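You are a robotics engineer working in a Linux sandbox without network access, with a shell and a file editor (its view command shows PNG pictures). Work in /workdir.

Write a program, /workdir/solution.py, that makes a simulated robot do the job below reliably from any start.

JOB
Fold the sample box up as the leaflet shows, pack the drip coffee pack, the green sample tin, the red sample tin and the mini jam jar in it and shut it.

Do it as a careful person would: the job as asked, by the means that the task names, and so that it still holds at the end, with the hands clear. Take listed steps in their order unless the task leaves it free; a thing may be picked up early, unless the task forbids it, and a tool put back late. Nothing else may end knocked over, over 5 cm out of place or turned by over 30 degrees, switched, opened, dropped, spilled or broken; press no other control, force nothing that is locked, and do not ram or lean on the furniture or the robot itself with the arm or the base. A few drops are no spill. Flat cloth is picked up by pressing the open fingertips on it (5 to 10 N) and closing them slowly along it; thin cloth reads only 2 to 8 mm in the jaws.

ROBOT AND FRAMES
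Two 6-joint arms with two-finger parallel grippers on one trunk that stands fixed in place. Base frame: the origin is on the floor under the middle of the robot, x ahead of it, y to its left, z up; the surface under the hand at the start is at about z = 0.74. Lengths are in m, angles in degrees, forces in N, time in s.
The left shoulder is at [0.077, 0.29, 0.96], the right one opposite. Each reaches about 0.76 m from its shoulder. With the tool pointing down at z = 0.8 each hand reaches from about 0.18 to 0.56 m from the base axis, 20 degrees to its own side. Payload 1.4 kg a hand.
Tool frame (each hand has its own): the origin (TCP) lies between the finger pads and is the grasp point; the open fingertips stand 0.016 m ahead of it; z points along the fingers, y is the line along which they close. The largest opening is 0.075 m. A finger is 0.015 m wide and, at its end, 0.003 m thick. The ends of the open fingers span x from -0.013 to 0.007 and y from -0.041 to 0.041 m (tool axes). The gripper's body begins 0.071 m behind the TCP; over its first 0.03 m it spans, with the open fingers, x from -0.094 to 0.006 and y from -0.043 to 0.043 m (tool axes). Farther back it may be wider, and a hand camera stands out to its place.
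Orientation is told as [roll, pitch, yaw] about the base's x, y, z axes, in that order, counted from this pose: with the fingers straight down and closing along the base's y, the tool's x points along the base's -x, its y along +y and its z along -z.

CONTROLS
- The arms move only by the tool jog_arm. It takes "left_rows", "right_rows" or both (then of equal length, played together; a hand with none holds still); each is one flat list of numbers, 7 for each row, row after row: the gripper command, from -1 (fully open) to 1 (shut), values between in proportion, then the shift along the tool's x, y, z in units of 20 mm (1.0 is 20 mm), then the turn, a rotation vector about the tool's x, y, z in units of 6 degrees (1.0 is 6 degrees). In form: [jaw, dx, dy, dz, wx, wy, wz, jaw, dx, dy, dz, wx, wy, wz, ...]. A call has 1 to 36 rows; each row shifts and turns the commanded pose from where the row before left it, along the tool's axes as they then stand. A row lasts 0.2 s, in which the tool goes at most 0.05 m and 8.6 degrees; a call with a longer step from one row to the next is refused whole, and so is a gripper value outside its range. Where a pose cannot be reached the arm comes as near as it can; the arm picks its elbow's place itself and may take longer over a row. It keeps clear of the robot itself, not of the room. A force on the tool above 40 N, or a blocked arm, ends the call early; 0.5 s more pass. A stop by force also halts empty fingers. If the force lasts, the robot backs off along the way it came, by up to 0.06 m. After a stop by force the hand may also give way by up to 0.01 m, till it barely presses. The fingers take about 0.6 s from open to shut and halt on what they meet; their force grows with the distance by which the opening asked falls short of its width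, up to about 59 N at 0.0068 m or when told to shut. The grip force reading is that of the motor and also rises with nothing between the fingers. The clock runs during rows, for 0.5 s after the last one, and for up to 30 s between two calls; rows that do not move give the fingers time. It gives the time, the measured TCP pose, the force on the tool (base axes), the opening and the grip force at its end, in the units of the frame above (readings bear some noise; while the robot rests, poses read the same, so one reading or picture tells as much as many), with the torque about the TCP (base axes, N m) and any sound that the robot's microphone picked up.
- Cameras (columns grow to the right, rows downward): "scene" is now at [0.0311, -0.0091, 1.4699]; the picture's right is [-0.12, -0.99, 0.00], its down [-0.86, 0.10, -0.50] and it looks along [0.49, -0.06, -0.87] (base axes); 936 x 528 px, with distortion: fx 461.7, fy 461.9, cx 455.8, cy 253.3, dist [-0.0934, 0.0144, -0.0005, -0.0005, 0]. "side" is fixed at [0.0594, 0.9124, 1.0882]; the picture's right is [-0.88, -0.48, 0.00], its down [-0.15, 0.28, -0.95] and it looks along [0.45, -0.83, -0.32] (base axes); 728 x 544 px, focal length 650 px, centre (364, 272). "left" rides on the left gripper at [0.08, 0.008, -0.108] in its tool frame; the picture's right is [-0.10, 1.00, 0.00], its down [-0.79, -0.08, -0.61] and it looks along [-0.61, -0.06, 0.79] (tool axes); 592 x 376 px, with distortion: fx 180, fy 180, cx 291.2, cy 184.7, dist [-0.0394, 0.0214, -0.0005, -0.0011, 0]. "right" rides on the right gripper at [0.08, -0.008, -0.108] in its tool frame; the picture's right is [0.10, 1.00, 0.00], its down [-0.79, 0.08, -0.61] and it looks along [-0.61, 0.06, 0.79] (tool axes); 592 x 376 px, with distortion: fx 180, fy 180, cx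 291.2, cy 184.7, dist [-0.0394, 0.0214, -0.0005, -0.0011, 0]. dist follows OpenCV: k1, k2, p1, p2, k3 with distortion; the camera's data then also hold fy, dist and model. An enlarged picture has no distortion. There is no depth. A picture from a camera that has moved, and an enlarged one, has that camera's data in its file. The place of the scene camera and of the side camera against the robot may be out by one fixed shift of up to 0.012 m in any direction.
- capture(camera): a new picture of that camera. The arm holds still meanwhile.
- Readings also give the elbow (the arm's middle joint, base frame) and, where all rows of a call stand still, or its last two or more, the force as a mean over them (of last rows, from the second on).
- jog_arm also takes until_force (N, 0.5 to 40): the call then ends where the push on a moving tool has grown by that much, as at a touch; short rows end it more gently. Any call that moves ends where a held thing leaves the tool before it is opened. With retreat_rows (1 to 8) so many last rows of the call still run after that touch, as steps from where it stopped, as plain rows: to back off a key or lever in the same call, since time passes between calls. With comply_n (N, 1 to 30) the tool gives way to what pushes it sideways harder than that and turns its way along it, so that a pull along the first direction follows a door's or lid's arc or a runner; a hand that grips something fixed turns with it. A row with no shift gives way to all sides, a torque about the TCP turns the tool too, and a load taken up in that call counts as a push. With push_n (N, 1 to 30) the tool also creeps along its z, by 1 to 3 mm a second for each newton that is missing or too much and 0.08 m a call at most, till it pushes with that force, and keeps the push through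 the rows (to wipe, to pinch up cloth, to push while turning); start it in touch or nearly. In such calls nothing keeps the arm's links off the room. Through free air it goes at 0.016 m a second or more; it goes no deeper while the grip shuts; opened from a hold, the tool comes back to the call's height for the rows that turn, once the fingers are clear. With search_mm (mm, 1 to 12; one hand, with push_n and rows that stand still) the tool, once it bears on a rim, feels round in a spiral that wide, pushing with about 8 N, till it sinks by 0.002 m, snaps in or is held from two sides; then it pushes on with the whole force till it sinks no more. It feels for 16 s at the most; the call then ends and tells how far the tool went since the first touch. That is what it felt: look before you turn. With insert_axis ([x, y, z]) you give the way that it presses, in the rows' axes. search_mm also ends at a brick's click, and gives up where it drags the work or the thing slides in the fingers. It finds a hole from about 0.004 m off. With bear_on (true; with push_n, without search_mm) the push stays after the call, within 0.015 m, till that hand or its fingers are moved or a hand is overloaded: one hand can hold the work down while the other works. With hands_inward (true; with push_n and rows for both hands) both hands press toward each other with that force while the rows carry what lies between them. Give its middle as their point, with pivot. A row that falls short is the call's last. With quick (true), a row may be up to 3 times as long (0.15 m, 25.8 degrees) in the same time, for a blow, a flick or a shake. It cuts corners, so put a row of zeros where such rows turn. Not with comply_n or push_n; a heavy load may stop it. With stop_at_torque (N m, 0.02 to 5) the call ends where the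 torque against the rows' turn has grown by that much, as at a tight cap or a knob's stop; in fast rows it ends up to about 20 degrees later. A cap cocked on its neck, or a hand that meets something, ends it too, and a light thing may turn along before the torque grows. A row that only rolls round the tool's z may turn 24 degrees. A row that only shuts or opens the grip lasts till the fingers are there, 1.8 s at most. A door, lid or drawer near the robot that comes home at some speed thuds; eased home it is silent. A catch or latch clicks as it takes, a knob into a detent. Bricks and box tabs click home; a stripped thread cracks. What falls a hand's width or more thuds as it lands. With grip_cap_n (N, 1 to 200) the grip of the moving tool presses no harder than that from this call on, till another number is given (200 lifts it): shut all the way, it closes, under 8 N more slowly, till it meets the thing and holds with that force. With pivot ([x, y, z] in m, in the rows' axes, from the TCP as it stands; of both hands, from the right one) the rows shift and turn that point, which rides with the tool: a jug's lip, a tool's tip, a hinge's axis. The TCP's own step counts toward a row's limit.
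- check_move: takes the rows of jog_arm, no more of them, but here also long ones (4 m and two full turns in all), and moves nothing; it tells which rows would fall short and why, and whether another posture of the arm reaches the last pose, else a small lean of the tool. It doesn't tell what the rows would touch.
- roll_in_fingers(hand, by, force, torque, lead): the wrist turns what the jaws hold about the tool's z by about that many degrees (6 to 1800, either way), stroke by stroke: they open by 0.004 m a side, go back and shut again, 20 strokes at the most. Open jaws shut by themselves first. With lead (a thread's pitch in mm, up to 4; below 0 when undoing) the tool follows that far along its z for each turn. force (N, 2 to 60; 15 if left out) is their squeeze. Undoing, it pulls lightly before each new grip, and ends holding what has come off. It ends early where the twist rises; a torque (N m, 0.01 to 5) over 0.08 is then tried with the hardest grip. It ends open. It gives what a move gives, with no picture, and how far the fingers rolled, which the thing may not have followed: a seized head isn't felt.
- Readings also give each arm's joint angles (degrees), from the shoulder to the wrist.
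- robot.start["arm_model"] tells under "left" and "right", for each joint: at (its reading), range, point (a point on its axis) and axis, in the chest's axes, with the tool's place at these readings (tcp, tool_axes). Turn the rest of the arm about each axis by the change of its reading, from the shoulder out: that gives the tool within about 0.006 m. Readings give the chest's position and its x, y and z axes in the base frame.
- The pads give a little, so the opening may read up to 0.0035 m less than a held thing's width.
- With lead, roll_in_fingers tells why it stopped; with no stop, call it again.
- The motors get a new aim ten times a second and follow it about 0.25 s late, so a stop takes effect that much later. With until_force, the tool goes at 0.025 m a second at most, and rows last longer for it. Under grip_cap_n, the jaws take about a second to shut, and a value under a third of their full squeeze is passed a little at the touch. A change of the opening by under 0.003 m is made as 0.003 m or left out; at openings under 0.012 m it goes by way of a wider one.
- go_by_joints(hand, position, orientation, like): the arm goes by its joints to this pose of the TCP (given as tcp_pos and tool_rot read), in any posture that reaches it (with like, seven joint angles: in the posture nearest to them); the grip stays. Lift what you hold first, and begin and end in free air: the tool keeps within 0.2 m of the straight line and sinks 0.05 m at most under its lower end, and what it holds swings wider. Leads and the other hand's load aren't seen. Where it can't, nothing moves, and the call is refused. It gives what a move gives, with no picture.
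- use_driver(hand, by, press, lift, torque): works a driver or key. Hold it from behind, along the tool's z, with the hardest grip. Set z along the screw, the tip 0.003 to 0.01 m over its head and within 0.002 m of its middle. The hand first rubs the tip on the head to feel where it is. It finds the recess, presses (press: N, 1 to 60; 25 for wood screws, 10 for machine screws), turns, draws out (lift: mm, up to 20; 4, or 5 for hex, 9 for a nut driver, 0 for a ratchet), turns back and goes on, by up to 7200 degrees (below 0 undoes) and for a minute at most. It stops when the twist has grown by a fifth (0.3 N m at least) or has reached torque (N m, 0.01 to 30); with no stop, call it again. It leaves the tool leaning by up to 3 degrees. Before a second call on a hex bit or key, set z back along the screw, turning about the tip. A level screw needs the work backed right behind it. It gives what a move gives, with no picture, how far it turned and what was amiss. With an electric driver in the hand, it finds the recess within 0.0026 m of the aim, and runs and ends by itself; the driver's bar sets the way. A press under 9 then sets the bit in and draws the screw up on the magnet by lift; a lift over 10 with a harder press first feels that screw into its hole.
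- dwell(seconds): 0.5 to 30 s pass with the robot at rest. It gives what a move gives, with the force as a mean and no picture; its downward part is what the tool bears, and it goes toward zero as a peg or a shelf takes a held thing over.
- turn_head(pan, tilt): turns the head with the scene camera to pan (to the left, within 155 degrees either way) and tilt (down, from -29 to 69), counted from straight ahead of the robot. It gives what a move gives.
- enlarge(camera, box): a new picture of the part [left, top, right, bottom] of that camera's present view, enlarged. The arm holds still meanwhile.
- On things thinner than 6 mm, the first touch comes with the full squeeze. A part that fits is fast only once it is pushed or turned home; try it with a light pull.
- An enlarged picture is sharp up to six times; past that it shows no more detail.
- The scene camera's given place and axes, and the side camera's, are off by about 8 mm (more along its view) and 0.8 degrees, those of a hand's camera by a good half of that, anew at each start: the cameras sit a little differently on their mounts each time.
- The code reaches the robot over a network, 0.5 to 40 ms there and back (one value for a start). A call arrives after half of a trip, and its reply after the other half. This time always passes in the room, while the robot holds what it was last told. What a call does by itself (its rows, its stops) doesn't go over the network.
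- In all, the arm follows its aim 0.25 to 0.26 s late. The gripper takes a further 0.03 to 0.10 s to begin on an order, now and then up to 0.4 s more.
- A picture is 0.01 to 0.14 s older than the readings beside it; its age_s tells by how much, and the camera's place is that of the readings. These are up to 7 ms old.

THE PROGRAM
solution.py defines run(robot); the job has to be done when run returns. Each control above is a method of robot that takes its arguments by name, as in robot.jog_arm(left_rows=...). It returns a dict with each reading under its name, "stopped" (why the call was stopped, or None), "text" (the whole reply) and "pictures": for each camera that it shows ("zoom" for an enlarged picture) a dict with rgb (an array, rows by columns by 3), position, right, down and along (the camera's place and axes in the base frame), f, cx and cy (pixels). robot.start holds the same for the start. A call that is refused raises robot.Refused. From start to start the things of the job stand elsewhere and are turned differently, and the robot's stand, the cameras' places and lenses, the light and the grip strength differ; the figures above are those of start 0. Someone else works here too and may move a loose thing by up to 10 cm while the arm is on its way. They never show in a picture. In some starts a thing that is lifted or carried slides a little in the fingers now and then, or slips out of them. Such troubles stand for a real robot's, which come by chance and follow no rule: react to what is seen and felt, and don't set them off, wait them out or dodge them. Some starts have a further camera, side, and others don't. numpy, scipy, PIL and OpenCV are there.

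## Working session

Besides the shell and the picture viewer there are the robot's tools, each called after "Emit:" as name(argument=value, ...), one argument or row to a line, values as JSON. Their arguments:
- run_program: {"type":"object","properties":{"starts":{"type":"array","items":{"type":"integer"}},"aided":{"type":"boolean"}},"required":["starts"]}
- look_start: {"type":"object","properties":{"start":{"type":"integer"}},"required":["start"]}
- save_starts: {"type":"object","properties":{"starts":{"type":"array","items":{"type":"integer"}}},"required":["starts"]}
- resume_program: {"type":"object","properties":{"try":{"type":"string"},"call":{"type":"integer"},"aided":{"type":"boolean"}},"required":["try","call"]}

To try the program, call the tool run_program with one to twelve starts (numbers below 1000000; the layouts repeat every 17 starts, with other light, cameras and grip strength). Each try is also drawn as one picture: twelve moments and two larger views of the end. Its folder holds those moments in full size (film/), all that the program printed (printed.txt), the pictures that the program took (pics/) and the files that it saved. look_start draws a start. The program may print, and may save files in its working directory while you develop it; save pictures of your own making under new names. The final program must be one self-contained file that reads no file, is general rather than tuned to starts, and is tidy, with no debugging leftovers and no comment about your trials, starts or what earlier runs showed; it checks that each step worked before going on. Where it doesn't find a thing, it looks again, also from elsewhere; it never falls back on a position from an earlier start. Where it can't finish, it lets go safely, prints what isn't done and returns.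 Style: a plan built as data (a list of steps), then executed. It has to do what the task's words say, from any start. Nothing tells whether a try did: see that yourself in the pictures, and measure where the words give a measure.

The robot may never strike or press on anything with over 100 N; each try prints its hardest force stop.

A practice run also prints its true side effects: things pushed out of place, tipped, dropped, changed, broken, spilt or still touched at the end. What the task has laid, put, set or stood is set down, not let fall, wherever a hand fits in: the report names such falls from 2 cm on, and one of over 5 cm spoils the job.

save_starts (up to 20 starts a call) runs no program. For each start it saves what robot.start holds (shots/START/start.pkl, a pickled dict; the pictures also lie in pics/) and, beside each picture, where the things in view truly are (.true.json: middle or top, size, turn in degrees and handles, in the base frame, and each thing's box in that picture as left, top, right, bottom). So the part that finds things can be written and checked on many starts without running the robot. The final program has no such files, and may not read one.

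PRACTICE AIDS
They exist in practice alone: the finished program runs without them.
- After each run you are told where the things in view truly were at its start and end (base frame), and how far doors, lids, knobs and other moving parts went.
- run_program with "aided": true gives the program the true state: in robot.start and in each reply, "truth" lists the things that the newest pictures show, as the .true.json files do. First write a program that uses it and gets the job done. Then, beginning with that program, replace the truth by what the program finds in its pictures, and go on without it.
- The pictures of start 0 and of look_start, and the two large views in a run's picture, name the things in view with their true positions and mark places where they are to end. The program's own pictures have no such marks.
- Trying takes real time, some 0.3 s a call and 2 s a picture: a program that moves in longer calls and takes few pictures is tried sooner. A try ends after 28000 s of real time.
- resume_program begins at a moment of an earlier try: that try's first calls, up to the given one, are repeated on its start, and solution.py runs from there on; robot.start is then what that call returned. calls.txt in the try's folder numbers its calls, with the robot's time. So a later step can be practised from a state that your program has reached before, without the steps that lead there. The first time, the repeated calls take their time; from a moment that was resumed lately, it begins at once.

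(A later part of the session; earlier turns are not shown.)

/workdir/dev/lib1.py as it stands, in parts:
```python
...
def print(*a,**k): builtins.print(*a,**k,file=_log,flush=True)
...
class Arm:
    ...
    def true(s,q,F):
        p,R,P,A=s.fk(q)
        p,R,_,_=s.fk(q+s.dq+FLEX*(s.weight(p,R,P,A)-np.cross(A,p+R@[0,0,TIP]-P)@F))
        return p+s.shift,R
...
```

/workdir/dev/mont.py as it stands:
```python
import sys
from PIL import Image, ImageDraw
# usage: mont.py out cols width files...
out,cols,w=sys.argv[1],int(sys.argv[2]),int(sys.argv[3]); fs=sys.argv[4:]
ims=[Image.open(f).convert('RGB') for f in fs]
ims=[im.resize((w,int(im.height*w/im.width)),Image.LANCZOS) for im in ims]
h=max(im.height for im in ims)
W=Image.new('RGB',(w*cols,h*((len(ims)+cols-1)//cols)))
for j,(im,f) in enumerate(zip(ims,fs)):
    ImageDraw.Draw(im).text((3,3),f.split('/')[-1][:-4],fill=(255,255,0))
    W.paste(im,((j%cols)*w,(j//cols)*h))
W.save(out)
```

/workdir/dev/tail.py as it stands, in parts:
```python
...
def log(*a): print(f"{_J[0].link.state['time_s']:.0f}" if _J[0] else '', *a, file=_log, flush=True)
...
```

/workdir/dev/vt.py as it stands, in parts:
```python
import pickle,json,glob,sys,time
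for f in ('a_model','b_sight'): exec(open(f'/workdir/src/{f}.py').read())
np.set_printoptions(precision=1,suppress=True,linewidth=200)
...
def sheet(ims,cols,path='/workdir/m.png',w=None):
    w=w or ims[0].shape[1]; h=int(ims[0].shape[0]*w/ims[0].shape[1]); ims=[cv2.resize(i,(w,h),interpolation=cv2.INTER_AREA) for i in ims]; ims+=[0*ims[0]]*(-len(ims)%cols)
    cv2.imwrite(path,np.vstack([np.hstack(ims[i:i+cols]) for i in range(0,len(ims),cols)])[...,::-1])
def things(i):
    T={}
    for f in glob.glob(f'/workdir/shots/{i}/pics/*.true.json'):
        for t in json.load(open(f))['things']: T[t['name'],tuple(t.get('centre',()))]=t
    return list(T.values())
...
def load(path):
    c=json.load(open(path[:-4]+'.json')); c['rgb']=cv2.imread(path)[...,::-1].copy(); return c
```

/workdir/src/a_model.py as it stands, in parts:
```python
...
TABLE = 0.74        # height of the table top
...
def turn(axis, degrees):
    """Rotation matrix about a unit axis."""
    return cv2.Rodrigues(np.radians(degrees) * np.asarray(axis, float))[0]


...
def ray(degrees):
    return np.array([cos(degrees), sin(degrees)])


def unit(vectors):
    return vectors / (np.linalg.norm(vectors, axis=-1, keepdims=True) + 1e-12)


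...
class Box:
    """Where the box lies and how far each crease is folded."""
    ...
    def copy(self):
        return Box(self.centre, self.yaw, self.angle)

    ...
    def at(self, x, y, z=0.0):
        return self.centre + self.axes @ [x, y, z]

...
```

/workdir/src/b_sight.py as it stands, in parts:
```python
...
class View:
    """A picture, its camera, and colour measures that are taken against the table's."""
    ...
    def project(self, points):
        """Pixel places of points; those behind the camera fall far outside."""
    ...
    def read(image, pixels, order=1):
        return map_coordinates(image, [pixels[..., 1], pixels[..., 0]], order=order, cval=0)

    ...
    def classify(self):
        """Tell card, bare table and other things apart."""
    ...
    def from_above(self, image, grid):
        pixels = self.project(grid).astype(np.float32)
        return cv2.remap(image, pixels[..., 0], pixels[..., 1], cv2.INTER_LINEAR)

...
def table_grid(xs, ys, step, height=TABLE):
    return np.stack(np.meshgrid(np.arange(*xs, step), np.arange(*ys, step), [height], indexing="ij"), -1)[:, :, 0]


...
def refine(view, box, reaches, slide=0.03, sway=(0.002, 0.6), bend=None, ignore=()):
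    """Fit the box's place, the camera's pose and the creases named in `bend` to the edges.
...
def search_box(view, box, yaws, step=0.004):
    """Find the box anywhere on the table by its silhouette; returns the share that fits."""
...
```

View /workdir/m.png

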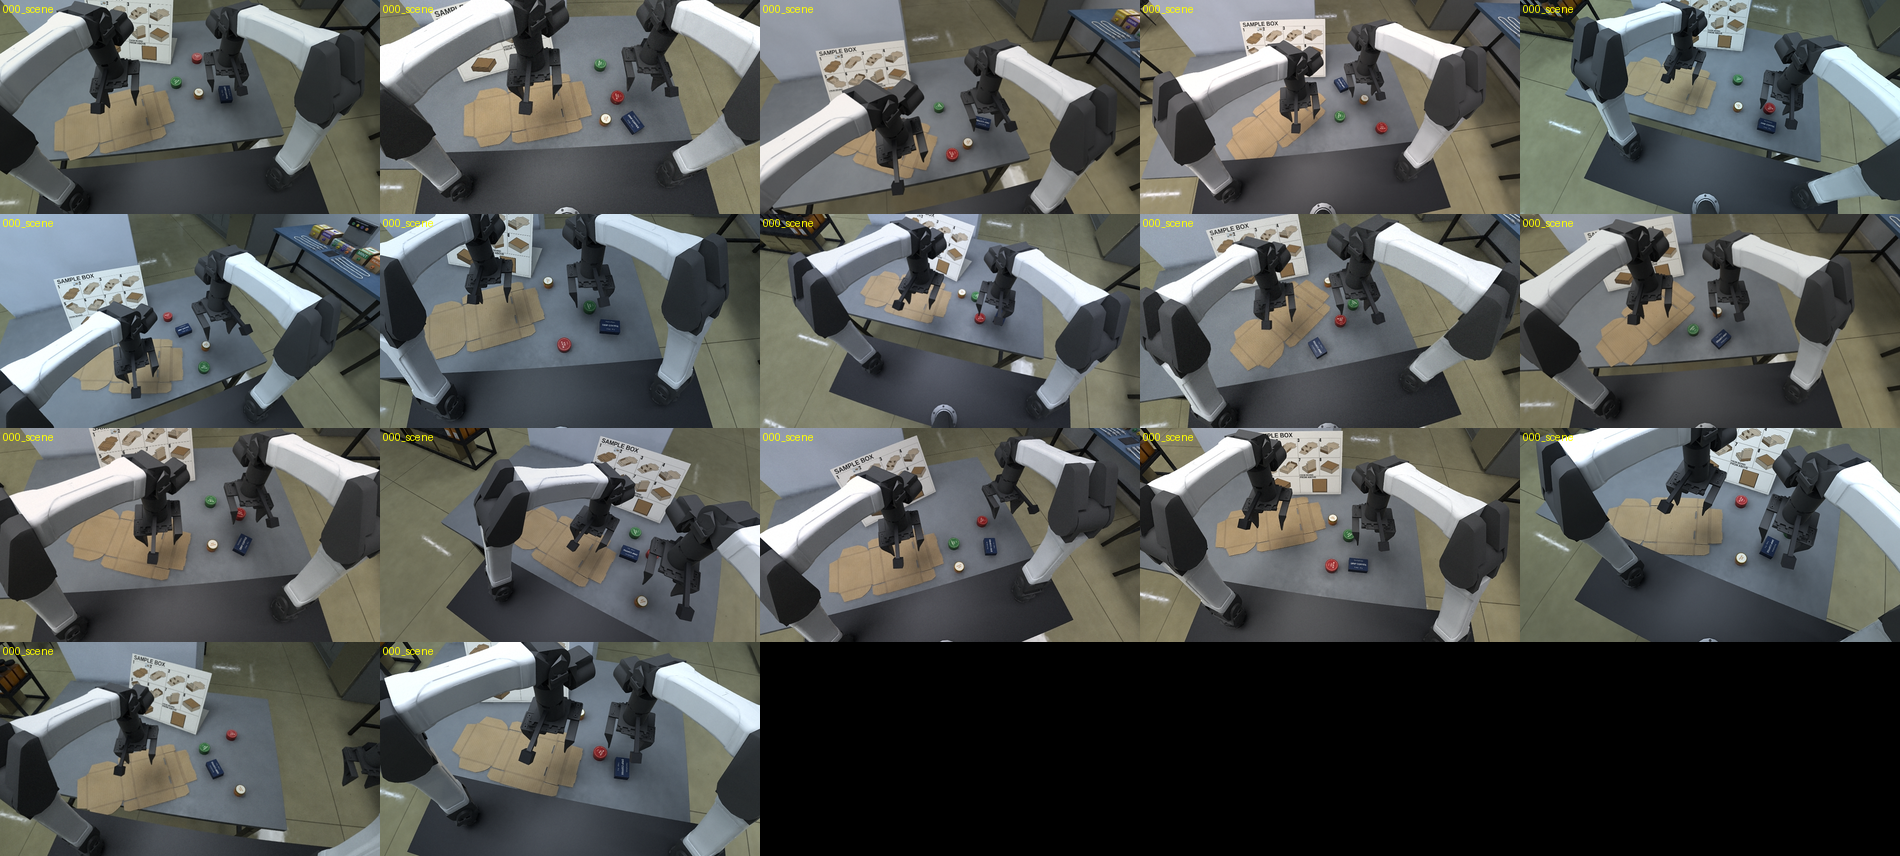

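```bash
cd /workdir; cat dev/top.py; cat > /tmp/t.py <<'E'
exec(open('/workdir/dev/vt.py').read())
for t in things(1): print({k:v for k,v in t.items() if k!='box'})
E
python3 /tmp/t.py | cut -c1-260
```

```text
import numpy as np,cv2,pickle,json
def proj(c,P):
    d=np.asarray(P,float)-c['position']; z=d@np.array(c['along']); x=d@np.array(c['right'])/z; y=d@np.array(c['down'])/z
    if 'dist' in c:
        k1,k2,p1,p2,k3=c['dist']; r=x*x+y*y; g=1+k1*r+k2*r*r+k3*r**3
        x,y=x*g+2*p1*x*y+p2*(r+2*x*x), y*g+p1*(r+2*y*y)+2*p2*x*y
    return np.stack([c['cx']+c['f']*x,c['cy']+c.get('fy',c['f'])*y],-1)
def top(c,z=0.74,x=(0.0,0.95),y=(-0.6,0.8),res=0.003):
    X,Y=np.meshgrid(np.arange(x[1],x[0],-res),np.arange(y[1],y[0],-res),indexing='ij')
    uv=proj(c,np.stack([X,Y,0*X+z],-1)).astype(np.float32)
    im=cv2.remap(c['rgb'],uv[...,0],uv[...,1],cv2.INTER_LINEAR)
    return im
def load(path):
    c=json.load(open(path+'.json')); c={k:(np.array(v) if isinstance(v,list) else v) for k,v in c.items()}
    c['rgb']=cv2.imread(path+'.png')[...,::-1].copy(); return c
if __name__=='__main__':
    ims=[]
    for i in range(17):
        c=pickle.load(open(f'shots/{i}/start.pkl','rb'))['pictures']['scene']
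        im=top(c).copy()
        for x in np.arange(0,0.95,0.1): cv2.line(im,(0,int((0.95-x)/0.003)),(999,int((0.95-x)/0.003)),(255,255,0) if abs(x-0.5)<.01 else (0,160,200),1)
        for y in np.arange(-0.6,0.8,0.1): cv2.line(im,(int((0.8-y)/0.003),0),(int((0.8-y)/0.003),999),(255,255,0) if abs(y)<.01 else (0,160,200),1)
        cv2.putText(im,str(i),(5,25),0,0.9,(255,0,0),2); ims.append(im)
    ims+=[0*im]*3
    cv2.imwrite('m.png',np.vstack([np.hstack(ims[k*4:k*4+4]) for k in range(5)])[...,::-1])
{'name': 'sample box', 'centre': [0.365, 0.077, 0.741], 'size': [0.173, 0.158, 0.003], 'yaw': 9.0, 'tilt': 0, 'foot_top_z': [0.74, 0.743]}
{'name': 'drip coffee pack', 'centre': [0.269, -0.268, 0.754], 'size': [0.076, 0.05, 0.028], 'yaw': -153.0, 'tilt': 0, 'foot_top_z': [0.74, 0.768]}
{'name': 'sample box inside', 'top': [0.365, 0.079, 0.743], 'size': [0.146, 0.121], 'yaw': 9.0}
{'name': 'sample tin', 'centre': [0.543, -0.178, 0.754], 'size': [0.052, 0.052, 0.029], 'yaw': -13.0, 'tilt': 0, 'foot_top_z': [0.74, 0.769]}
{'name': 'sample tin', 'centre': [0.379, -0.226, 0.754], 'size': [0.052, 0.052, 0.029], 'yaw': 1.0, 'tilt': 0, 'foot_top_z': [0.74, 0.769]}
{'name': 'mini jam jar', 'centre': [0.284, -0.163, 0.757], 'size': [0.043, 0.043, 0.034], 'yaw': 156.0, 'tilt': 0, 'foot_top_z': [0.74, 0.774]}
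{'name': 'sample box left side', 'centre': [0.255, 0.06, 0.741], 'moves': 'turns', 'axis': [-0.15, 0.99, 0.0], 'pivot': [0.279, 0.064, 0.741], 'now': 0.0, 'shut_open': [90.0, 0.0]}
{'name': 'sample box inner wall', 'centre': [0.389, -0.082, 0.741], 'handles': [[0.392, -0.098, 0.741]], 'moves': 'turns', 'axis': [-0.99, -0.15, 0.0], 'pivot': [0.386, -0.057, 0.741], 'now': 0.0, 'shut_open': [90.0, 0.0]}
{'name': 'sample box left front ear', 'centre': [0.271, -0.044, 0.741], 'handles': [[0.284, -0.064, 0.741]], 'moves': 'turns', 'axis': [-0.99, -0.15, 0.0], 'pivot': [0.266, -0.015, 0.741], 'now': -0.0, 'shut_open': [90.0, 0.0]}
{'name': 'sample box left back ear', 'centre': [0.239, 0.163, 0.741], 'handles': [[0.246, 0.186, 0.741]], 'moves': 'turns', 'axis': [0.99, 0.15, 0.0], 'pivot': [0.243, 0.135, 0.741], 'now': 0.0, 'shut_open': [90.0, 0.0]}
{'name': 'sample box wall top', 'centre': [0.385, -0.054, 0.741], 'moves': 'turns', 'axis': [-0.99, -0.15, 0.0], 'pivot': [0.385, -0.05, 0.741], 'now': -0.0, 'shut_open': [90.0, 0.0]}
{'name': 'sample box front wall', 'centre': [0.381, -0.026, 0.741], 'moves': 'turns', 'axis': [-0.99, -0.15, 0.0], 'pivot': [0.377, -0.001, 0.741], 'now': -0.0, 'shut_open': [90.0, 0.0]}
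{'name': 'sample box back wall', 'centre': [0.349, 0.18, 0.741], 'moves': 'turns', 'axis': [0.99, 0.15, 0.0], 'pivot': [0.353, 0.155, 0.741], 'now': -0.0, 'shut_open': [90.0, 0.0]}
{'name': 'sample box left lid wing', 'centre': [0.234, 0.266, 0.741], 'handles': [[0.217, 0.275, 0.741]], 'moves': 'turns', 'axis': [-0.15, 0.99, 0.0], 'pivot': [0.253, 0.266, 0.741], 'now': 0.0, 'shut_open': [90.0, 0.0]}
{'name': 'sample box right side', 'centre': [0.475, 0.094, 0.741], 'moves': 'turns', 'axis': [0.15, -0.99, 0.0], 'pivot': [0.45, 0.09, 0.741], 'now': 0.0, 'shut_open': [90.0, 0.0]}
{'name': 'sample box lid', 'centre': [0.334, 0.278, 0.741], 'moves': 'turns', 'axis': [0.99, 0.15, 0.0], 'pivot': [0.345, 0.205, 0.741], 'now': 0.0, 'shut_open': [90.0, 0.0]}
```

```bash
cd /workdir; python3 dev/mont.py m.png 2 936 runs/088_start*/pics/004_scene.png
```

```text
(no output)
```

View /workdir/m.png

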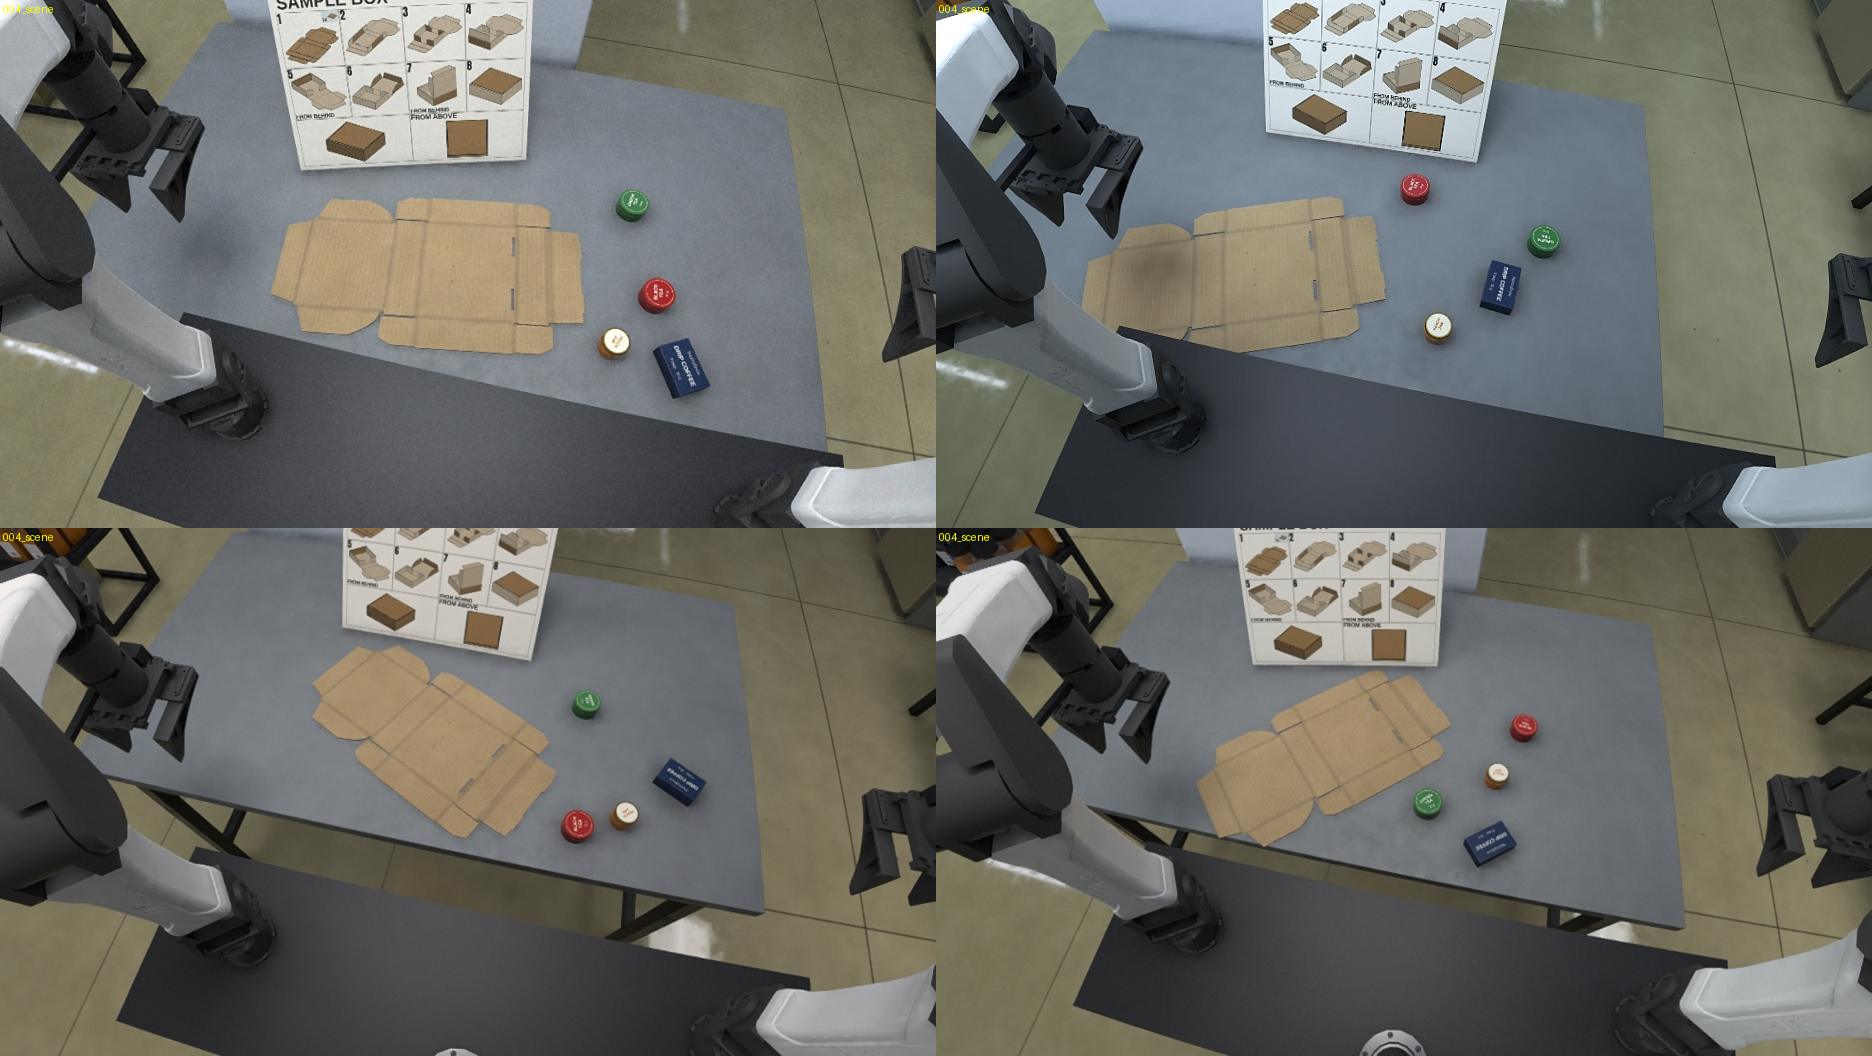

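```bash
cd /workdir; cat > /tmp/t.py <<'E'
exec(open('/workdir/dev/vt.py').read())
ims=[]
for name in ('drip coffee pack','sample tin','mini jam jar'):
  for cam in ('scene','right'):
    row=[]
    for i in range(17):
        p=f'shots/{i}/pics/000_{cam}.png'; c=load(p); T=json.load(open(p[:-4]+'.true.json'))['things']
        for t in T:
            if t['name']==name and len(row)<16:
                v=View(c); u=v.project(np.array(t['centre'])).round().astype(int); r=28 if cam=='scene' else 20
                cr=c['rgb'][max(0,u[1]-r):u[1]+r,max(0,u[0]-r):u[0]+r]
                if cr.shape[:2]==(2*r,2*r): row.append(cv2.resize(cr,(112,112),interpolation=cv2.INTER_CUBIC))
    ims+=row+[0*row[0]]*(16-len(row))
sheet(ims,16)
E
python3 /tmp/t.py; cat > /tmp/t2.py <<'E'
exec(open('/workdir/dev/vt.py').read())
for i in range(17):
    T=things(i); b=[t for t in T if t['name']=='sample box'][0]
    print(i,b['centre'][:2],b['yaw'],[(t['name'].split()[-1],*t['centre'][:2]) for t in T if t['name'] in ('drip coffee pack','sample tin','mini jam jar')])
E
python3 /tmp/t2.py
```

```text
0 [0.388, 0.19] 11.0 [('pack', 0.442, -0.24), ('tin', 0.529, -0.028), ('tin', 0.666, -0.145), ('jar', 0.455, -0.121)]
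1 [0.365, 0.077] 9.0 [('pack', 0.269, -0.268), ('tin', 0.543, -0.178), ('tin', 0.379, -0.226), ('jar', 0.284, -0.163)]
2 [0.479, 0.123] -27.0 [('pack', 0.489, -0.297), ('tin', 0.624, -0.115), ('tin', 0.361, -0.121), ('jar', 0.397, -0.198)]
3 [0.406, 0.128] 39.0 [('pack', 0.535, -0.156), ('tin', 0.346, -0.12), ('tin', 0.267, -0.307), ('jar', 0.428, -0.258)]
4 [0.436, 0.275] -3.0 [('pack', 0.329, -0.187), ('tin', 0.542, -0.016), ('tin', 0.418, -0.19), ('jar', 0.386, -0.043)]
5 [0.428, 0.017] -19.0 [('pack', 0.536, -0.227), ('tin', 0.306, -0.239), ('tin', 0.651, -0.175), ('jar', 0.404, -0.294)]
6 [0.422, 0.237] 14.0 [('pack', 0.328, -0.214), ('tin', 0.421, -0.146), ('tin', 0.265, -0.031), ('jar', 0.555, 0.018)]
7 [0.464, 0.292] -2.0 [('pack', 0.442, -0.17), ('tin', 0.531, -0.031), ('tin', 0.407, -0.069), ('jar', 0.531, 0.048)]
8 [0.483, 0.067] 38.0 [('pack', 0.274, -0.02), ('tin', 0.453, -0.224), ('tin', 0.378, -0.144), ('jar', 0.606, -0.135)]
9 [0.491, 0.194] 43.0 [('pack', 0.311, -0.097), ('tin', 0.364, 0.023), ('tin', 0.572, -0.14), ('jar', 0.447, -0.096)]
10 [0.375, 0.133] -17.0 [('pack', 0.326, -0.266), ('tin', 0.546, -0.169), ('tin', 0.47, -0.285), ('jar', 0.33, -0.143)]
11 [0.374, 0.197] -3.0 [('pack', 0.463, -0.042), ('tin', 0.578, -0.033), ('tin', 0.507, -0.136), ('jar', 0.286, -0.149)]
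12 [0.353, 0.104] 1.0 [('pack', 0.291, -0.306), ('tin', 0.35, -0.15), ('tin', 0.428, -0.322), ('jar', 0.236, -0.138)]
13 [0.504, 0.278] 21.0 [('pack', 0.328, -0.077), ('tin', 0.463, -0.03), ('tin', 0.31, 0.029), ('jar', 0.536, 0.051)]
14 [0.337, 0.298] 21.0 [('pack', 0.379, -0.083), ('tin', 0.479, -0.147), ('tin', 0.542, 0.089), ('jar', 0.287, 0.006)]
15 [0.383, 0.217] 26.0 [('pack', 0.446, -0.053), ('tin', 0.546, 0.001), ('tin', 0.648, -0.125), ('jar', 0.359, -0.162)]
16 [0.33, 0.201] -4.0 [('pack', 0.34, -0.142), ('tin', 0.522, -0.167), ('tin', 0.384, -0.055), ('jar', 0.549, 0.052)]
```

View /workdir/m.png

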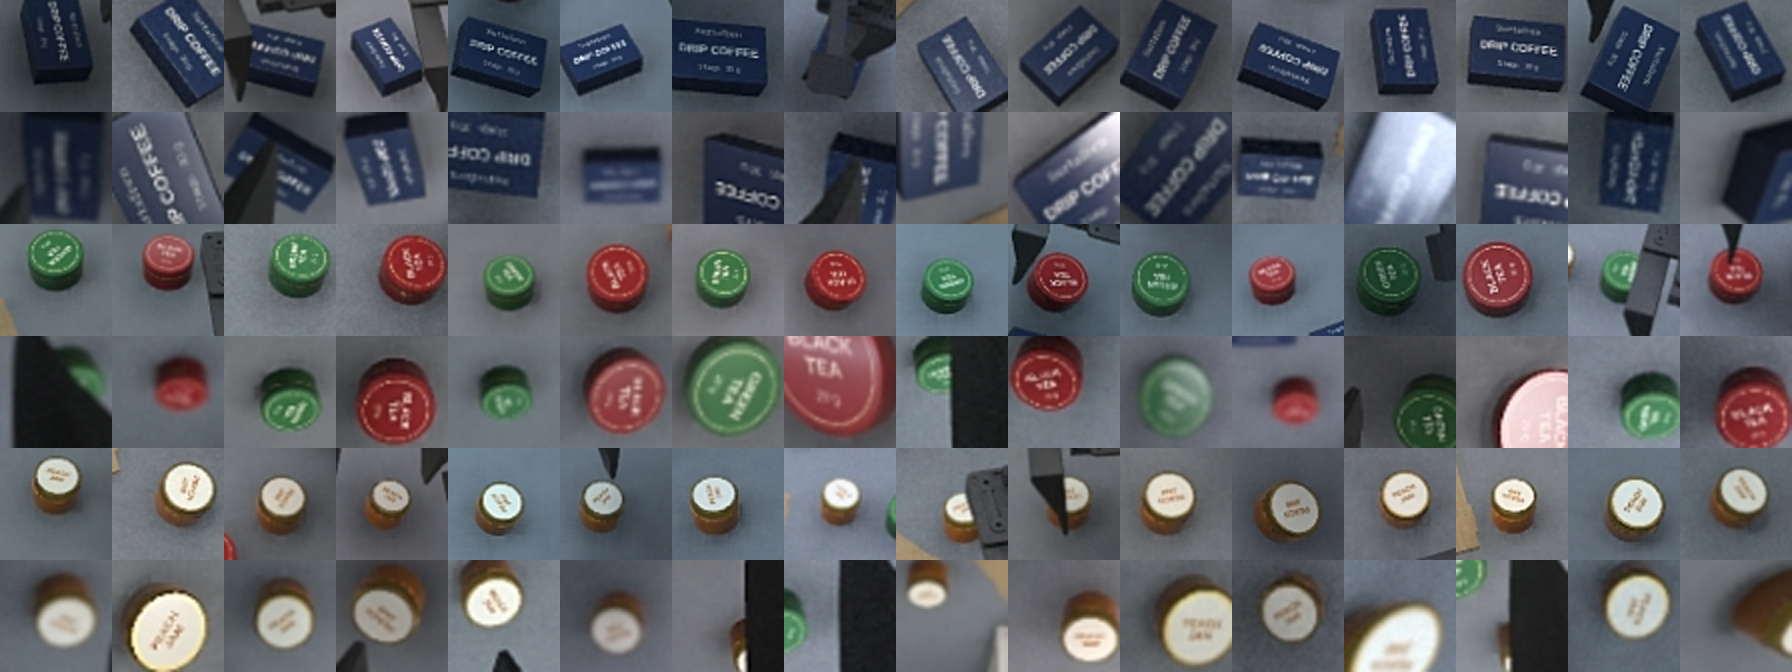

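```bash
cd /workdir; cat > src/b_things.py <<'E'


# ------------------------------------------------------------ the samples and the table

@dataclass
class Sample:
    """A thing to be packed: what it looks like, how to hold it and where it goes."""
    name: str
    size: tuple         # length, width, height; round if the first two are equal
    tint: object        # tells its pixels from red, green and blue against the table's
    grip: float         # N
    slot: tuple         # x and y in the box, and the hand's yaw and lean there
    place: np.ndarray = None
    yaw: float = 0.0

    @property
    def round(self):
        return self.size[0] == self.size[1]

    @property
    def radius(self):
        return self.size[0] / 2 if self.round else np.hypot(*self.size[:2]) / 2

    def solid(self, yaw):
        """Corners about the middle of its foot."""
        ring = ray(np.arange(0, 360, 10)).T if self.round else np.array([(1, 1), (-1, 1), (-1, -1), (1, -1)])
        ring = np.c_[ring * self.size[:2] / 2, np.zeros(len(ring))] @ turn(Z, yaw).T
        return np.r_[ring, ring + self.size[2] * Z]

    def gap(self, points):
        """Level distance of points from its side."""
        local = ((points - self.place) @ turn(Z, self.yaw))[..., :2]
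        if self.round:
            return np.linalg.norm(local, axis=-1) - self.radius
        return (np.abs(local) - np.array(self.size[:2]) / 2).max(-1)


def samples():
    """The samples in the order of packing."""
    tin = (0.052, 0.052, 0.029)
    return [Sample("green tin", tin, lambda r, g, b: (g > 1.25 * r) & (g > 1.25 * b), 15, (0.04, 0.033, 90, -20)),
            Sample("coffee pack", (0.076, 0.05, 0.028), lambda r, g, b: (b > 1.3 * r) & (b > 1.15 * g) & (r < 0.8),
                   8, (-0.034, 0.035, 0, -5)),
            Sample("red tin", tin, lambda r, g, b: (r > 2 * g) & (r > 1.7 * b) & (g < 1.5 * b), 15, (-0.036, -0.022, 90, -10)),
            Sample("jam jar", (0.043, 0.043, 0.034), lambda r, g, b: (r > 3.5 * b) & (g > 1.9 * b), 15, (0.036, -0.024, 90, -10))]


def spot_sample(view, sample, step=0.003):
    """Find a sample by its colour anywhere within reach; tells whether it is there."""
    grid = table_grid((0.15, 0.75), (-0.55, 0.4), step, TABLE + sample.size[2])
    tinted = view.from_above(sample.tint(*np.moveaxis(view.colour, -1, 0)) * view.free.astype(np.float32), grid)

    def mean(image, size):
        return cv2.blur(image, (int(size / step) | 1,) * 2)

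    if sample.name == "jam jar":
        white = view.from_above((view.light > 1.3) * view.free.astype(np.float32), grid)
        score = np.minimum(mean(white, 0.024) - 2 * mean(white, 0.09) + 0.2, 5 * mean(tinted, 0.06))
    else:
        score = mean(tinted, 0.045) - np.maximum(0, 4 * mean(tinted, 0.16) - 1)
    cell = np.unravel_index(cv2.GaussianBlur(score, (0, 0), 1.5).argmax(), score.shape)
    if score[cell] < 0.3:
        return False
    sample.place = np.r_[grid[cell][:2], TABLE]
    return fit_sample(view, sample, 0.016, 90) > 0.3


def fit_sample(view, sample, reach, twirl=9):
    """Fit a sample's outline to the picture within `reach` of its place; returns the contrast."""
    shade = np.log(view.colour + 0.12)
    measures = [0.6 * shade.mean(-1), shade[..., 0] - shade[..., 2], shade[..., 0] + shade[..., 2] - 2 * shade[..., 1]]

    def contrast(yaw, shifts, blur):
        corners = sample.solid(yaw) + sample.place
        order = cv2.convexHull(view.project(corners).astype(np.float32), returnPoints=False)[:, 0]
        loop = corners[np.r_[order, order[0]]]
        run = np.r_[0, np.linalg.norm(np.diff(view.project(loop), axis=0), axis=1).cumsum()]
        points = np.stack([np.interp(np.linspace(0, run[-1], 48, False), run, c) for c in loop.T], 1)
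        pixels = view.project(points + shifts[:, None])
        across = blur * unit(np.roll(pixels, 1, 1) - np.roll(pixels, -1, 1))[..., ::-1] * [1, -1]
        change = np.linalg.norm([view.read(m, pixels + across) - view.read(m, pixels - across) for m in measures], axis=0)
        seen = view.read(view.free, pixels + across, 0) * view.read(view.free, pixels - across, 0)
        return (np.tanh(change / 0.6) * seen).sum(1) / np.maximum(seen.sum(1), 30)

    scale = view.focal[0] / np.linalg.norm(sample.place - view.eye)
    for span, step, turns, notch in ((reach, 0.002, twirl, 4.5), (0.002, 0.0005, 3, 1)):
        offsets = np.arange(-span, span + step / 2, step)
        shifts = np.stack(np.meshgrid(offsets, offsets, [0.0]), -1).reshape(-1, 3)
        yaws = sample.yaw + np.arange(-turns, turns + 0.1, notch)[:1 if sample.round else None]
        scores = np.array([contrast(yaw, shifts, max(1.5, step * scale)) for yaw in yaws])
        which, shift = np.unravel_index(scores.argmax(), scores.shape)
        sample.place, sample.yaw = sample.place + shifts[shift], yaws[which]
    return scores.max()


class Room:
    """What a scene picture tells of the table: how far places lie from its rim and from the leaflet."""
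    STEP, CORNER = 0.005, np.array([0.0, -0.7])

    def __init__(self, view):
        grid = table_grid((0.0, 1.0), (-0.7, 0.8), self.STEP)
        bare, light, card = (view.from_above(np.float32(m), grid) for m in (view.bare, view.light, view.card))
        ahead = (grid[..., 0] > 0.45) & (np.abs(grid[..., 1] - 0.15) < 0.45)
        leaflet = self.largest(cv2.morphologyEx(np.uint8((light > 1.3) & (card < 0.5) & ahead), cv2.MORPH_CLOSE, np.ones((2, 2))))
        top = self.largest(cv2.morphologyEx(np.uint8((bare > 0.5) & (light > 0.7)), cv2.MORPH_OPEN, np.ones((5, 5))))
        self.from_leaflet, self.from_rim = self.distances(1 - leaflet), self.distances(top)

    @staticmethod
    def largest(mask):
        """The filled hull of a mask's largest patch."""
        hull = np.zeros_like(mask)
        for patch in sorted(cv2.findContours(mask, cv2.RETR_EXTERNAL, cv2.CHAIN_APPROX_NONE)[0], key=cv2.contourArea)[-1:]:
            cv2.fillConvexPoly(hull, cv2.convexHull(patch), 1)
        return hull

    def distances(self, mask):
        inside, outside = (cv2.distanceTransform(m, cv2.DIST_L2, 5) for m in (mask, 1 - mask))
        return self.STEP * (np.minimum(inside, 999) - outside)

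    def read(self, distances, points):
        cells = (np.asarray(points)[..., :2] - self.CORNER) / self.STEP
        return map_coordinates(distances, np.moveaxis(cells, -1, 0), order=1, mode="nearest")
E
sed -i "s/for f in ('a_model','b_sight'):/for f in ('a_model','b_sight','b_things'):/" dev/vt.py
cat >> dev/vt.py <<'E'
def views(run):
    out=[]
    with open(f'{run}/views.pkl','rb') as f:
        while True:
            try: r=pickle.load(f)
            except EOFError: break
            r['pic']['rgb']=cv2.imdecode(r['pic']['rgb'],1); out.append(r)
    return out
def draw_sample(im,view,s,k=1):
    p=view.project(s.solid(s.yaw)+s.place); h=cv2.convexHull((((p+.5)*k-.5)*4).round().astype(np.int32)); cv2.polylines(im,[h],True,(255,255,0),1,cv2.LINE_AA,shift=2)
E
cat > /tmp/t.py <<'E'
exec(open('/workdir/dev/vt.py').read())
ims=[]
for i in range(17):
    c=load(f'shots/{i}/pics/000_scene.png'); v=View(c).classify(); T=things(i); tb=[t for t in T if t['name']=='sample box'][0]
    b=Box(tb['centre'],tb['yaw']); refine(v,b,(8,6,4,2,2),slide=1e-5,sway=(0.008,0.8)); out=[]; t0=time.time()
    S=samples()
    for s in S:
        ok=spot_sample(v,s)
        if s.place is None: out.append('none'); continue
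        t=min([t for t in T if t['name'].split()[-1]==s.name.split()[-1]],key=lambda t:np.linalg.norm(t['centre'][:2]-s.place[:2]))
        out.append(f"{ok} {(s.place[:2]-t['centre'][:2])*1000} {fit_sample(v,s,0.002,0):.2f}"+('' if s.round else f" {(s.yaw-t['yaw']+90)%180-90:.0f}"))
    tt=time.time()-t0
    out2=[]
    h=View(load(f'shots/{i}/pics/000_right.png')).classify()
    print(i,round(tt,1),*out,sep=' | ')
E
python3 /tmp/t.py
```

```text
0 | 0.3 | True [0.5 2.5] 0.71 | True [-4.   3.5] 0.59 -0 | True [-6.   4.5] 0.71 | none
1 | 0.3 | True [1.  2.5] 0.68 | True [1.  2.5] 0.63 1 | True [1. 2.] 0.84 | none
2 | 0.3 | True [1. 5.] 0.66 | True [2.5 6.5] 0.52 -0 | True [4. 3.] 0.80 | none
3 | 0.3 | True [1.5 0.5] 0.68 | True [-7.  -0.5] 0.53 -0 | True [3.  0.5] 0.85 | none
4 | 0.3 | True [-2.5  3. ] 0.72 | True [-0.5  4.5] 0.67 0 | True [0.  4.5] 0.84 | none
5 | 0.3 | True [3.  2.5] 0.70 | True [1. 4.] 0.69 -0 | True [1.5 3.5] 0.82 | none
6 | 0.3 | True [1.5 3. ] 0.71 | True [2.5 3.5] 0.69 0 | True [3. 2.] 0.81 | none
7 | 0.1 | True [4. 3.] 0.45 | none | True [4.  2.5] 0.81 | none
8 | 0.3 | True [-1.   2.5] 0.65 | True [0.5 1.5] 0.54 0 | True [1. 2.] 0.82 | none
9 | 0.3 | True [1. 2.] 0.65 | True [-0.5  2. ] 0.61 0 | none | none
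10 | 0.3 | True [-2.5  2. ] 0.68 | True [-2.  4.] 0.61 0 | True [-2.5  4. ] 0.58 | none
11 | 0.3 | True [-1.  5.] 0.71 | True [-1.   4.5] 0.69 -0 | none | none
12 | 0.3 | True [-0.5  3. ] 0.69 | True [-3.  5.] 0.66 0 | True [-1.5  4. ] 0.87 | none
13 | 0.3 | True [-1.  4.] 0.59 | True [0.  3.5] 0.66 0 | True [1.5 2.5] 0.82 | none
14 | 0.3 | none | True [-4.   4.5] 0.63 -0 | True [-0.5  4. ] 0.84 | none
15 | 0.3 | True [-0.5  3.5] 0.69 | True [-2.  3.] 0.64 -0 | True [-0.5  4.5] 0.81 | none
16 | 0.3 | none | True [-4.  3.] 0.62 -0 | True [0.  2.5] 0.85 | none
```

```bash
cd /workdir; cat > /tmp/t.py <<'E'
exec(open('/workdir/dev/vt.py').read())
np.set_printoptions(precision=2)
for i in range(0,17):
    c=load(f'shots/{i}/pics/000_scene.png'); v=View(c).classify(); T=things(i); tb=[t for t in T if t['name']=='sample box'][0]
    b=Box(tb['centre'],tb['yaw']); refine(v,b,(8,6,4,2,2),slide=1e-5,sway=(0.008,0.8))
    j=np.array([t for t in T if t['name']=='mini jam jar'][0]['centre']); j[2]=0.774
    d=unit((v.eye-j)*[1,1,0]); 
    u=v.project(j+0.021*d-0.02*Z).round().astype(int); w=v.project(j+0.011*np.cross(d,Z)).round().astype(int); k=v.project(b.at(0,0.2)).round().astype(int)
    s=samples()[3]; grid=table_grid((j[0]-.03,j[0]+.03),(j[1]-.03,j[1]+.03),0.003,0.774)
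    print(i,v.colour[u[1],u[0]],v.colour[w[1],w[0]],v.colour[k[1],k[0]],v.from_above(np.float32(s.tint(*np.moveaxis(v.colour,-1,0))),grid).mean().round(3),v.from_above(np.float32(v.light>1.3),grid).mean().round(3))
E
python3 /tmp/t.py
```

```text
0 [0.64 0.39 0.23] [1.98 1.83 1.62] [1.45 1.21 0.89] 0.004 0.287
1 [0.78 0.49 0.33] [1.92 1.8  1.61] [1.43 1.19 0.87] 0.0 0.277
2 [0.55 0.35 0.24] [1.65 1.49 1.3 ] [0.7  0.69 0.68] 0.003 0.227
3 [0.61 0.35 0.16] [1.29 1.21 1.09] [1.34 1.12 0.83] 0.048 0.0
4 [0.64 0.42 0.27] [1.71 1.51 1.27] [1.47 1.22 0.9 ] 0.0 0.263
5 [0.56 0.33 0.17] [1.48 1.33 1.15] [1.43 1.18 0.88] 0.019 0.123
6 [0.76 0.45 0.25] [2.21 2.05 1.84] [1.6  1.32 0.97] 0.006 0.274
7 [0.71 0.44 0.28] [2.02 1.86 1.64] [1.53 1.27 0.96] 0.0 0.315
8 [0.82 0.47 0.24] [1.8  1.64 1.48] [1.32 1.08 0.8 ] 0.023 0.174
9 [0.52 0.36 0.25] [0.24 0.22 0.2 ] [1.47 1.23 0.91] 0.0 0.153
10 [0.78 0.51 0.31] [1.93 1.79 1.6 ] [1.43 1.2  0.88] 0.003 0.279
11 [0.74 0.46 0.26] [1.61 1.47 1.26] [1.59 1.33 0.97] 0.006 0.226
12 [0.77 0.53 0.34] [1.97 1.81 1.58] [1.48 1.23 0.9 ] 0.0 0.287
13 [0.85 0.51 0.27] [2.24 2.06 1.79] [1.67 1.39 1.03] 0.02 0.288
14 [0.58 0.42 0.35] [1.94 1.82 1.62] [1.45 1.21 0.88] 0.0 0.292
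15 [0.86 0.54 0.28] [2.01 1.84 1.6 ] [1.54 1.28 0.94] 0.001 0.274
16 [0.53 0.46 0.42] [0.34 0.35 0.34] [1.48 1.23 0.91] 0.0 0.067
```

```bash
cd /workdir; python3 - <<'E'
s=open('src/b_things.py').read()
s=s.replace("lambda r, g, b: (r > 3.5 * b) & (g > 1.9 * b), 15,","lambda r, g, b: (r > 1.85 * b) & (g > 1.2 * b) & (g > 0.5 * r), 15,")
s=s.replace('''        white = view.from_above((view.light > 1.3) * view.free.astype(np.float32), grid)
        score = np.minimum(mean(white, 0.024) - 2 * mean(white, 0.09) + 0.2, 5 * mean(tinted, 0.06))''','''        blue = view.from_above(view.colour[..., 2], grid)
        score = np.minimum(mean(blue, 0.024) / (mean(blue, 0.054) + 0.05) - 1, 12 * mean(tinted, 0.054))''')
open('src/b_things.py','w').write(s)
E
cat > /tmp/t.py <<'E'
exec(open('/workdir/dev/vt.py').read())
ims=[]
for i in range(17):
    c=load(f'shots/{i}/pics/000_scene.png'); v=View(c).classify(); T=things(i); tb=[t for t in T if t['name']=='sample box'][0]
    b=Box(tb['centre'],tb['yaw']); refine(v,b,(8,6,4,2,2),slide=1e-5,sway=(0.008,0.8)); out=[]; t0=time.time()
    for s in samples()[3:]:
        ok=spot_sample(v,s)
        if s.place is None: out.append('none'); continue
        t=min([t for t in T if t['name'].split()[-1]==s.name.split()[-1]],key=lambda t:np.linalg.norm(t['centre'][:2]-s.place[:2]))
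        out.append(f"{ok} {(s.place[:2]-t['centre'][:2])*1000} {fit_sample(v,s,0.002,0):.2f}"+('' if s.round else f" {(s.yaw-t['yaw']+90)%180-90:.0f}"))
    print(i,*out,sep=' | ')
import glob
for run in sorted(glob.glob('runs/088_*')):
    r=views(run)[0]; v=View(r['pic']).classify(); b=Box((0.4,0.15),0); search_box(v,b,range(-60,60,4)); refine(v,b,(6,4,2,2),sway=(0.008,0.8)); R=Room(v)
    im=v.from_above(v.rgb,table_grid((0,1),(-0.7,0.8),0.005)).astype(np.uint8); im[np.abs(R.from_rim)<0.006]=(0,255,0); im[np.abs(R.from_leaflet)<0.006]=(255,0,0)
    for s in samples():
        print(spot_sample(v,s),s.place*1000,end=' ')
        cv2.circle(im,tuple(((s.place[:2]-R.CORNER)/R.STEP)[::-1].astype(int).tolist()),5,(255,255,0))
    print([ (y,[round(x,3) for x in np.arange(0.4,0.9,0.005) if R.read(R.from_leaflet,[[x,y]])[0]<0][:1]) for y in (0,0.1,0.2,0.3,0.4)])
    ims.append(cv2.resize(im[::-1,::-1].copy(),None,fx=2,fy=2))
sheet(ims,2)
E
python3 /tmp/t.py | sed 's/np.float64//g'
```

```text
0 | True [1. 3.] 0.52
1 | True [1.5 1.5] 0.49
2 | True [3.5 4.5] 0.48
3 | True [1.  3.5] 0.54
4 | True [0.  4.5] 0.51
5 | True [2. 5.] 0.52
6 | True [-0.5  3. ] 0.54
7 | True [2.5 4. ] 0.51
8 | True [ 85.5 238. ] 0.42
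9 | True [0.5 4.5] 0.47
10 | True [-0.5  3. ] 0.49
11 | True [2.  4.5] 0.56
12 | True [1.  3.5] 0.55
13 | True [-1.5  3. ] 0.55
14 | True [3.  2.5] 0.53
15 | True [1. 5.] 0.47
16 | none
True [ 540. -191.  740.] True [ 264.5 -277.   740. ] True [ 375.5 -237.   740. ] True [ 281.5 -173.   740. ] [(0, []), (0.1, [(0.595)]), (0.2, [(0.565)]), (0.3, [(0.54)]), (0.4, [(0.51)])]
True [ 489. -155.  740.] True [381.  -90.5 740. ] True [549.5  81.  740. ] True [297.  -3. 740.] [(0, [(0.655)]), (0.1, [(0.65)]), (0.2, [(0.65)]), (0.3, [(0.645)]), (0.4, [(0.645)])]
True [ 624.5 -121.   740. ] True [ 487.5 -300.5  740. ] True [ 363.5 -125.   740. ] True [ 399.  -202.5  740. ] [(0, [(0.83)]), (0.1, [(0.735)]), (0.2, [(0.74)]), (0.3, [(0.74)]), (0.4, [(0.745)])]
True [365.   23.5 740. ] True [311. -96. 740.] True [ 571.  -138.5  740. ] True [447. -93. 740.] [(0, []), (0.1, [(0.71)]), (0.2, [(0.695)]), (0.3, [(0.675)]), (0.4, [(0.655)])]
```

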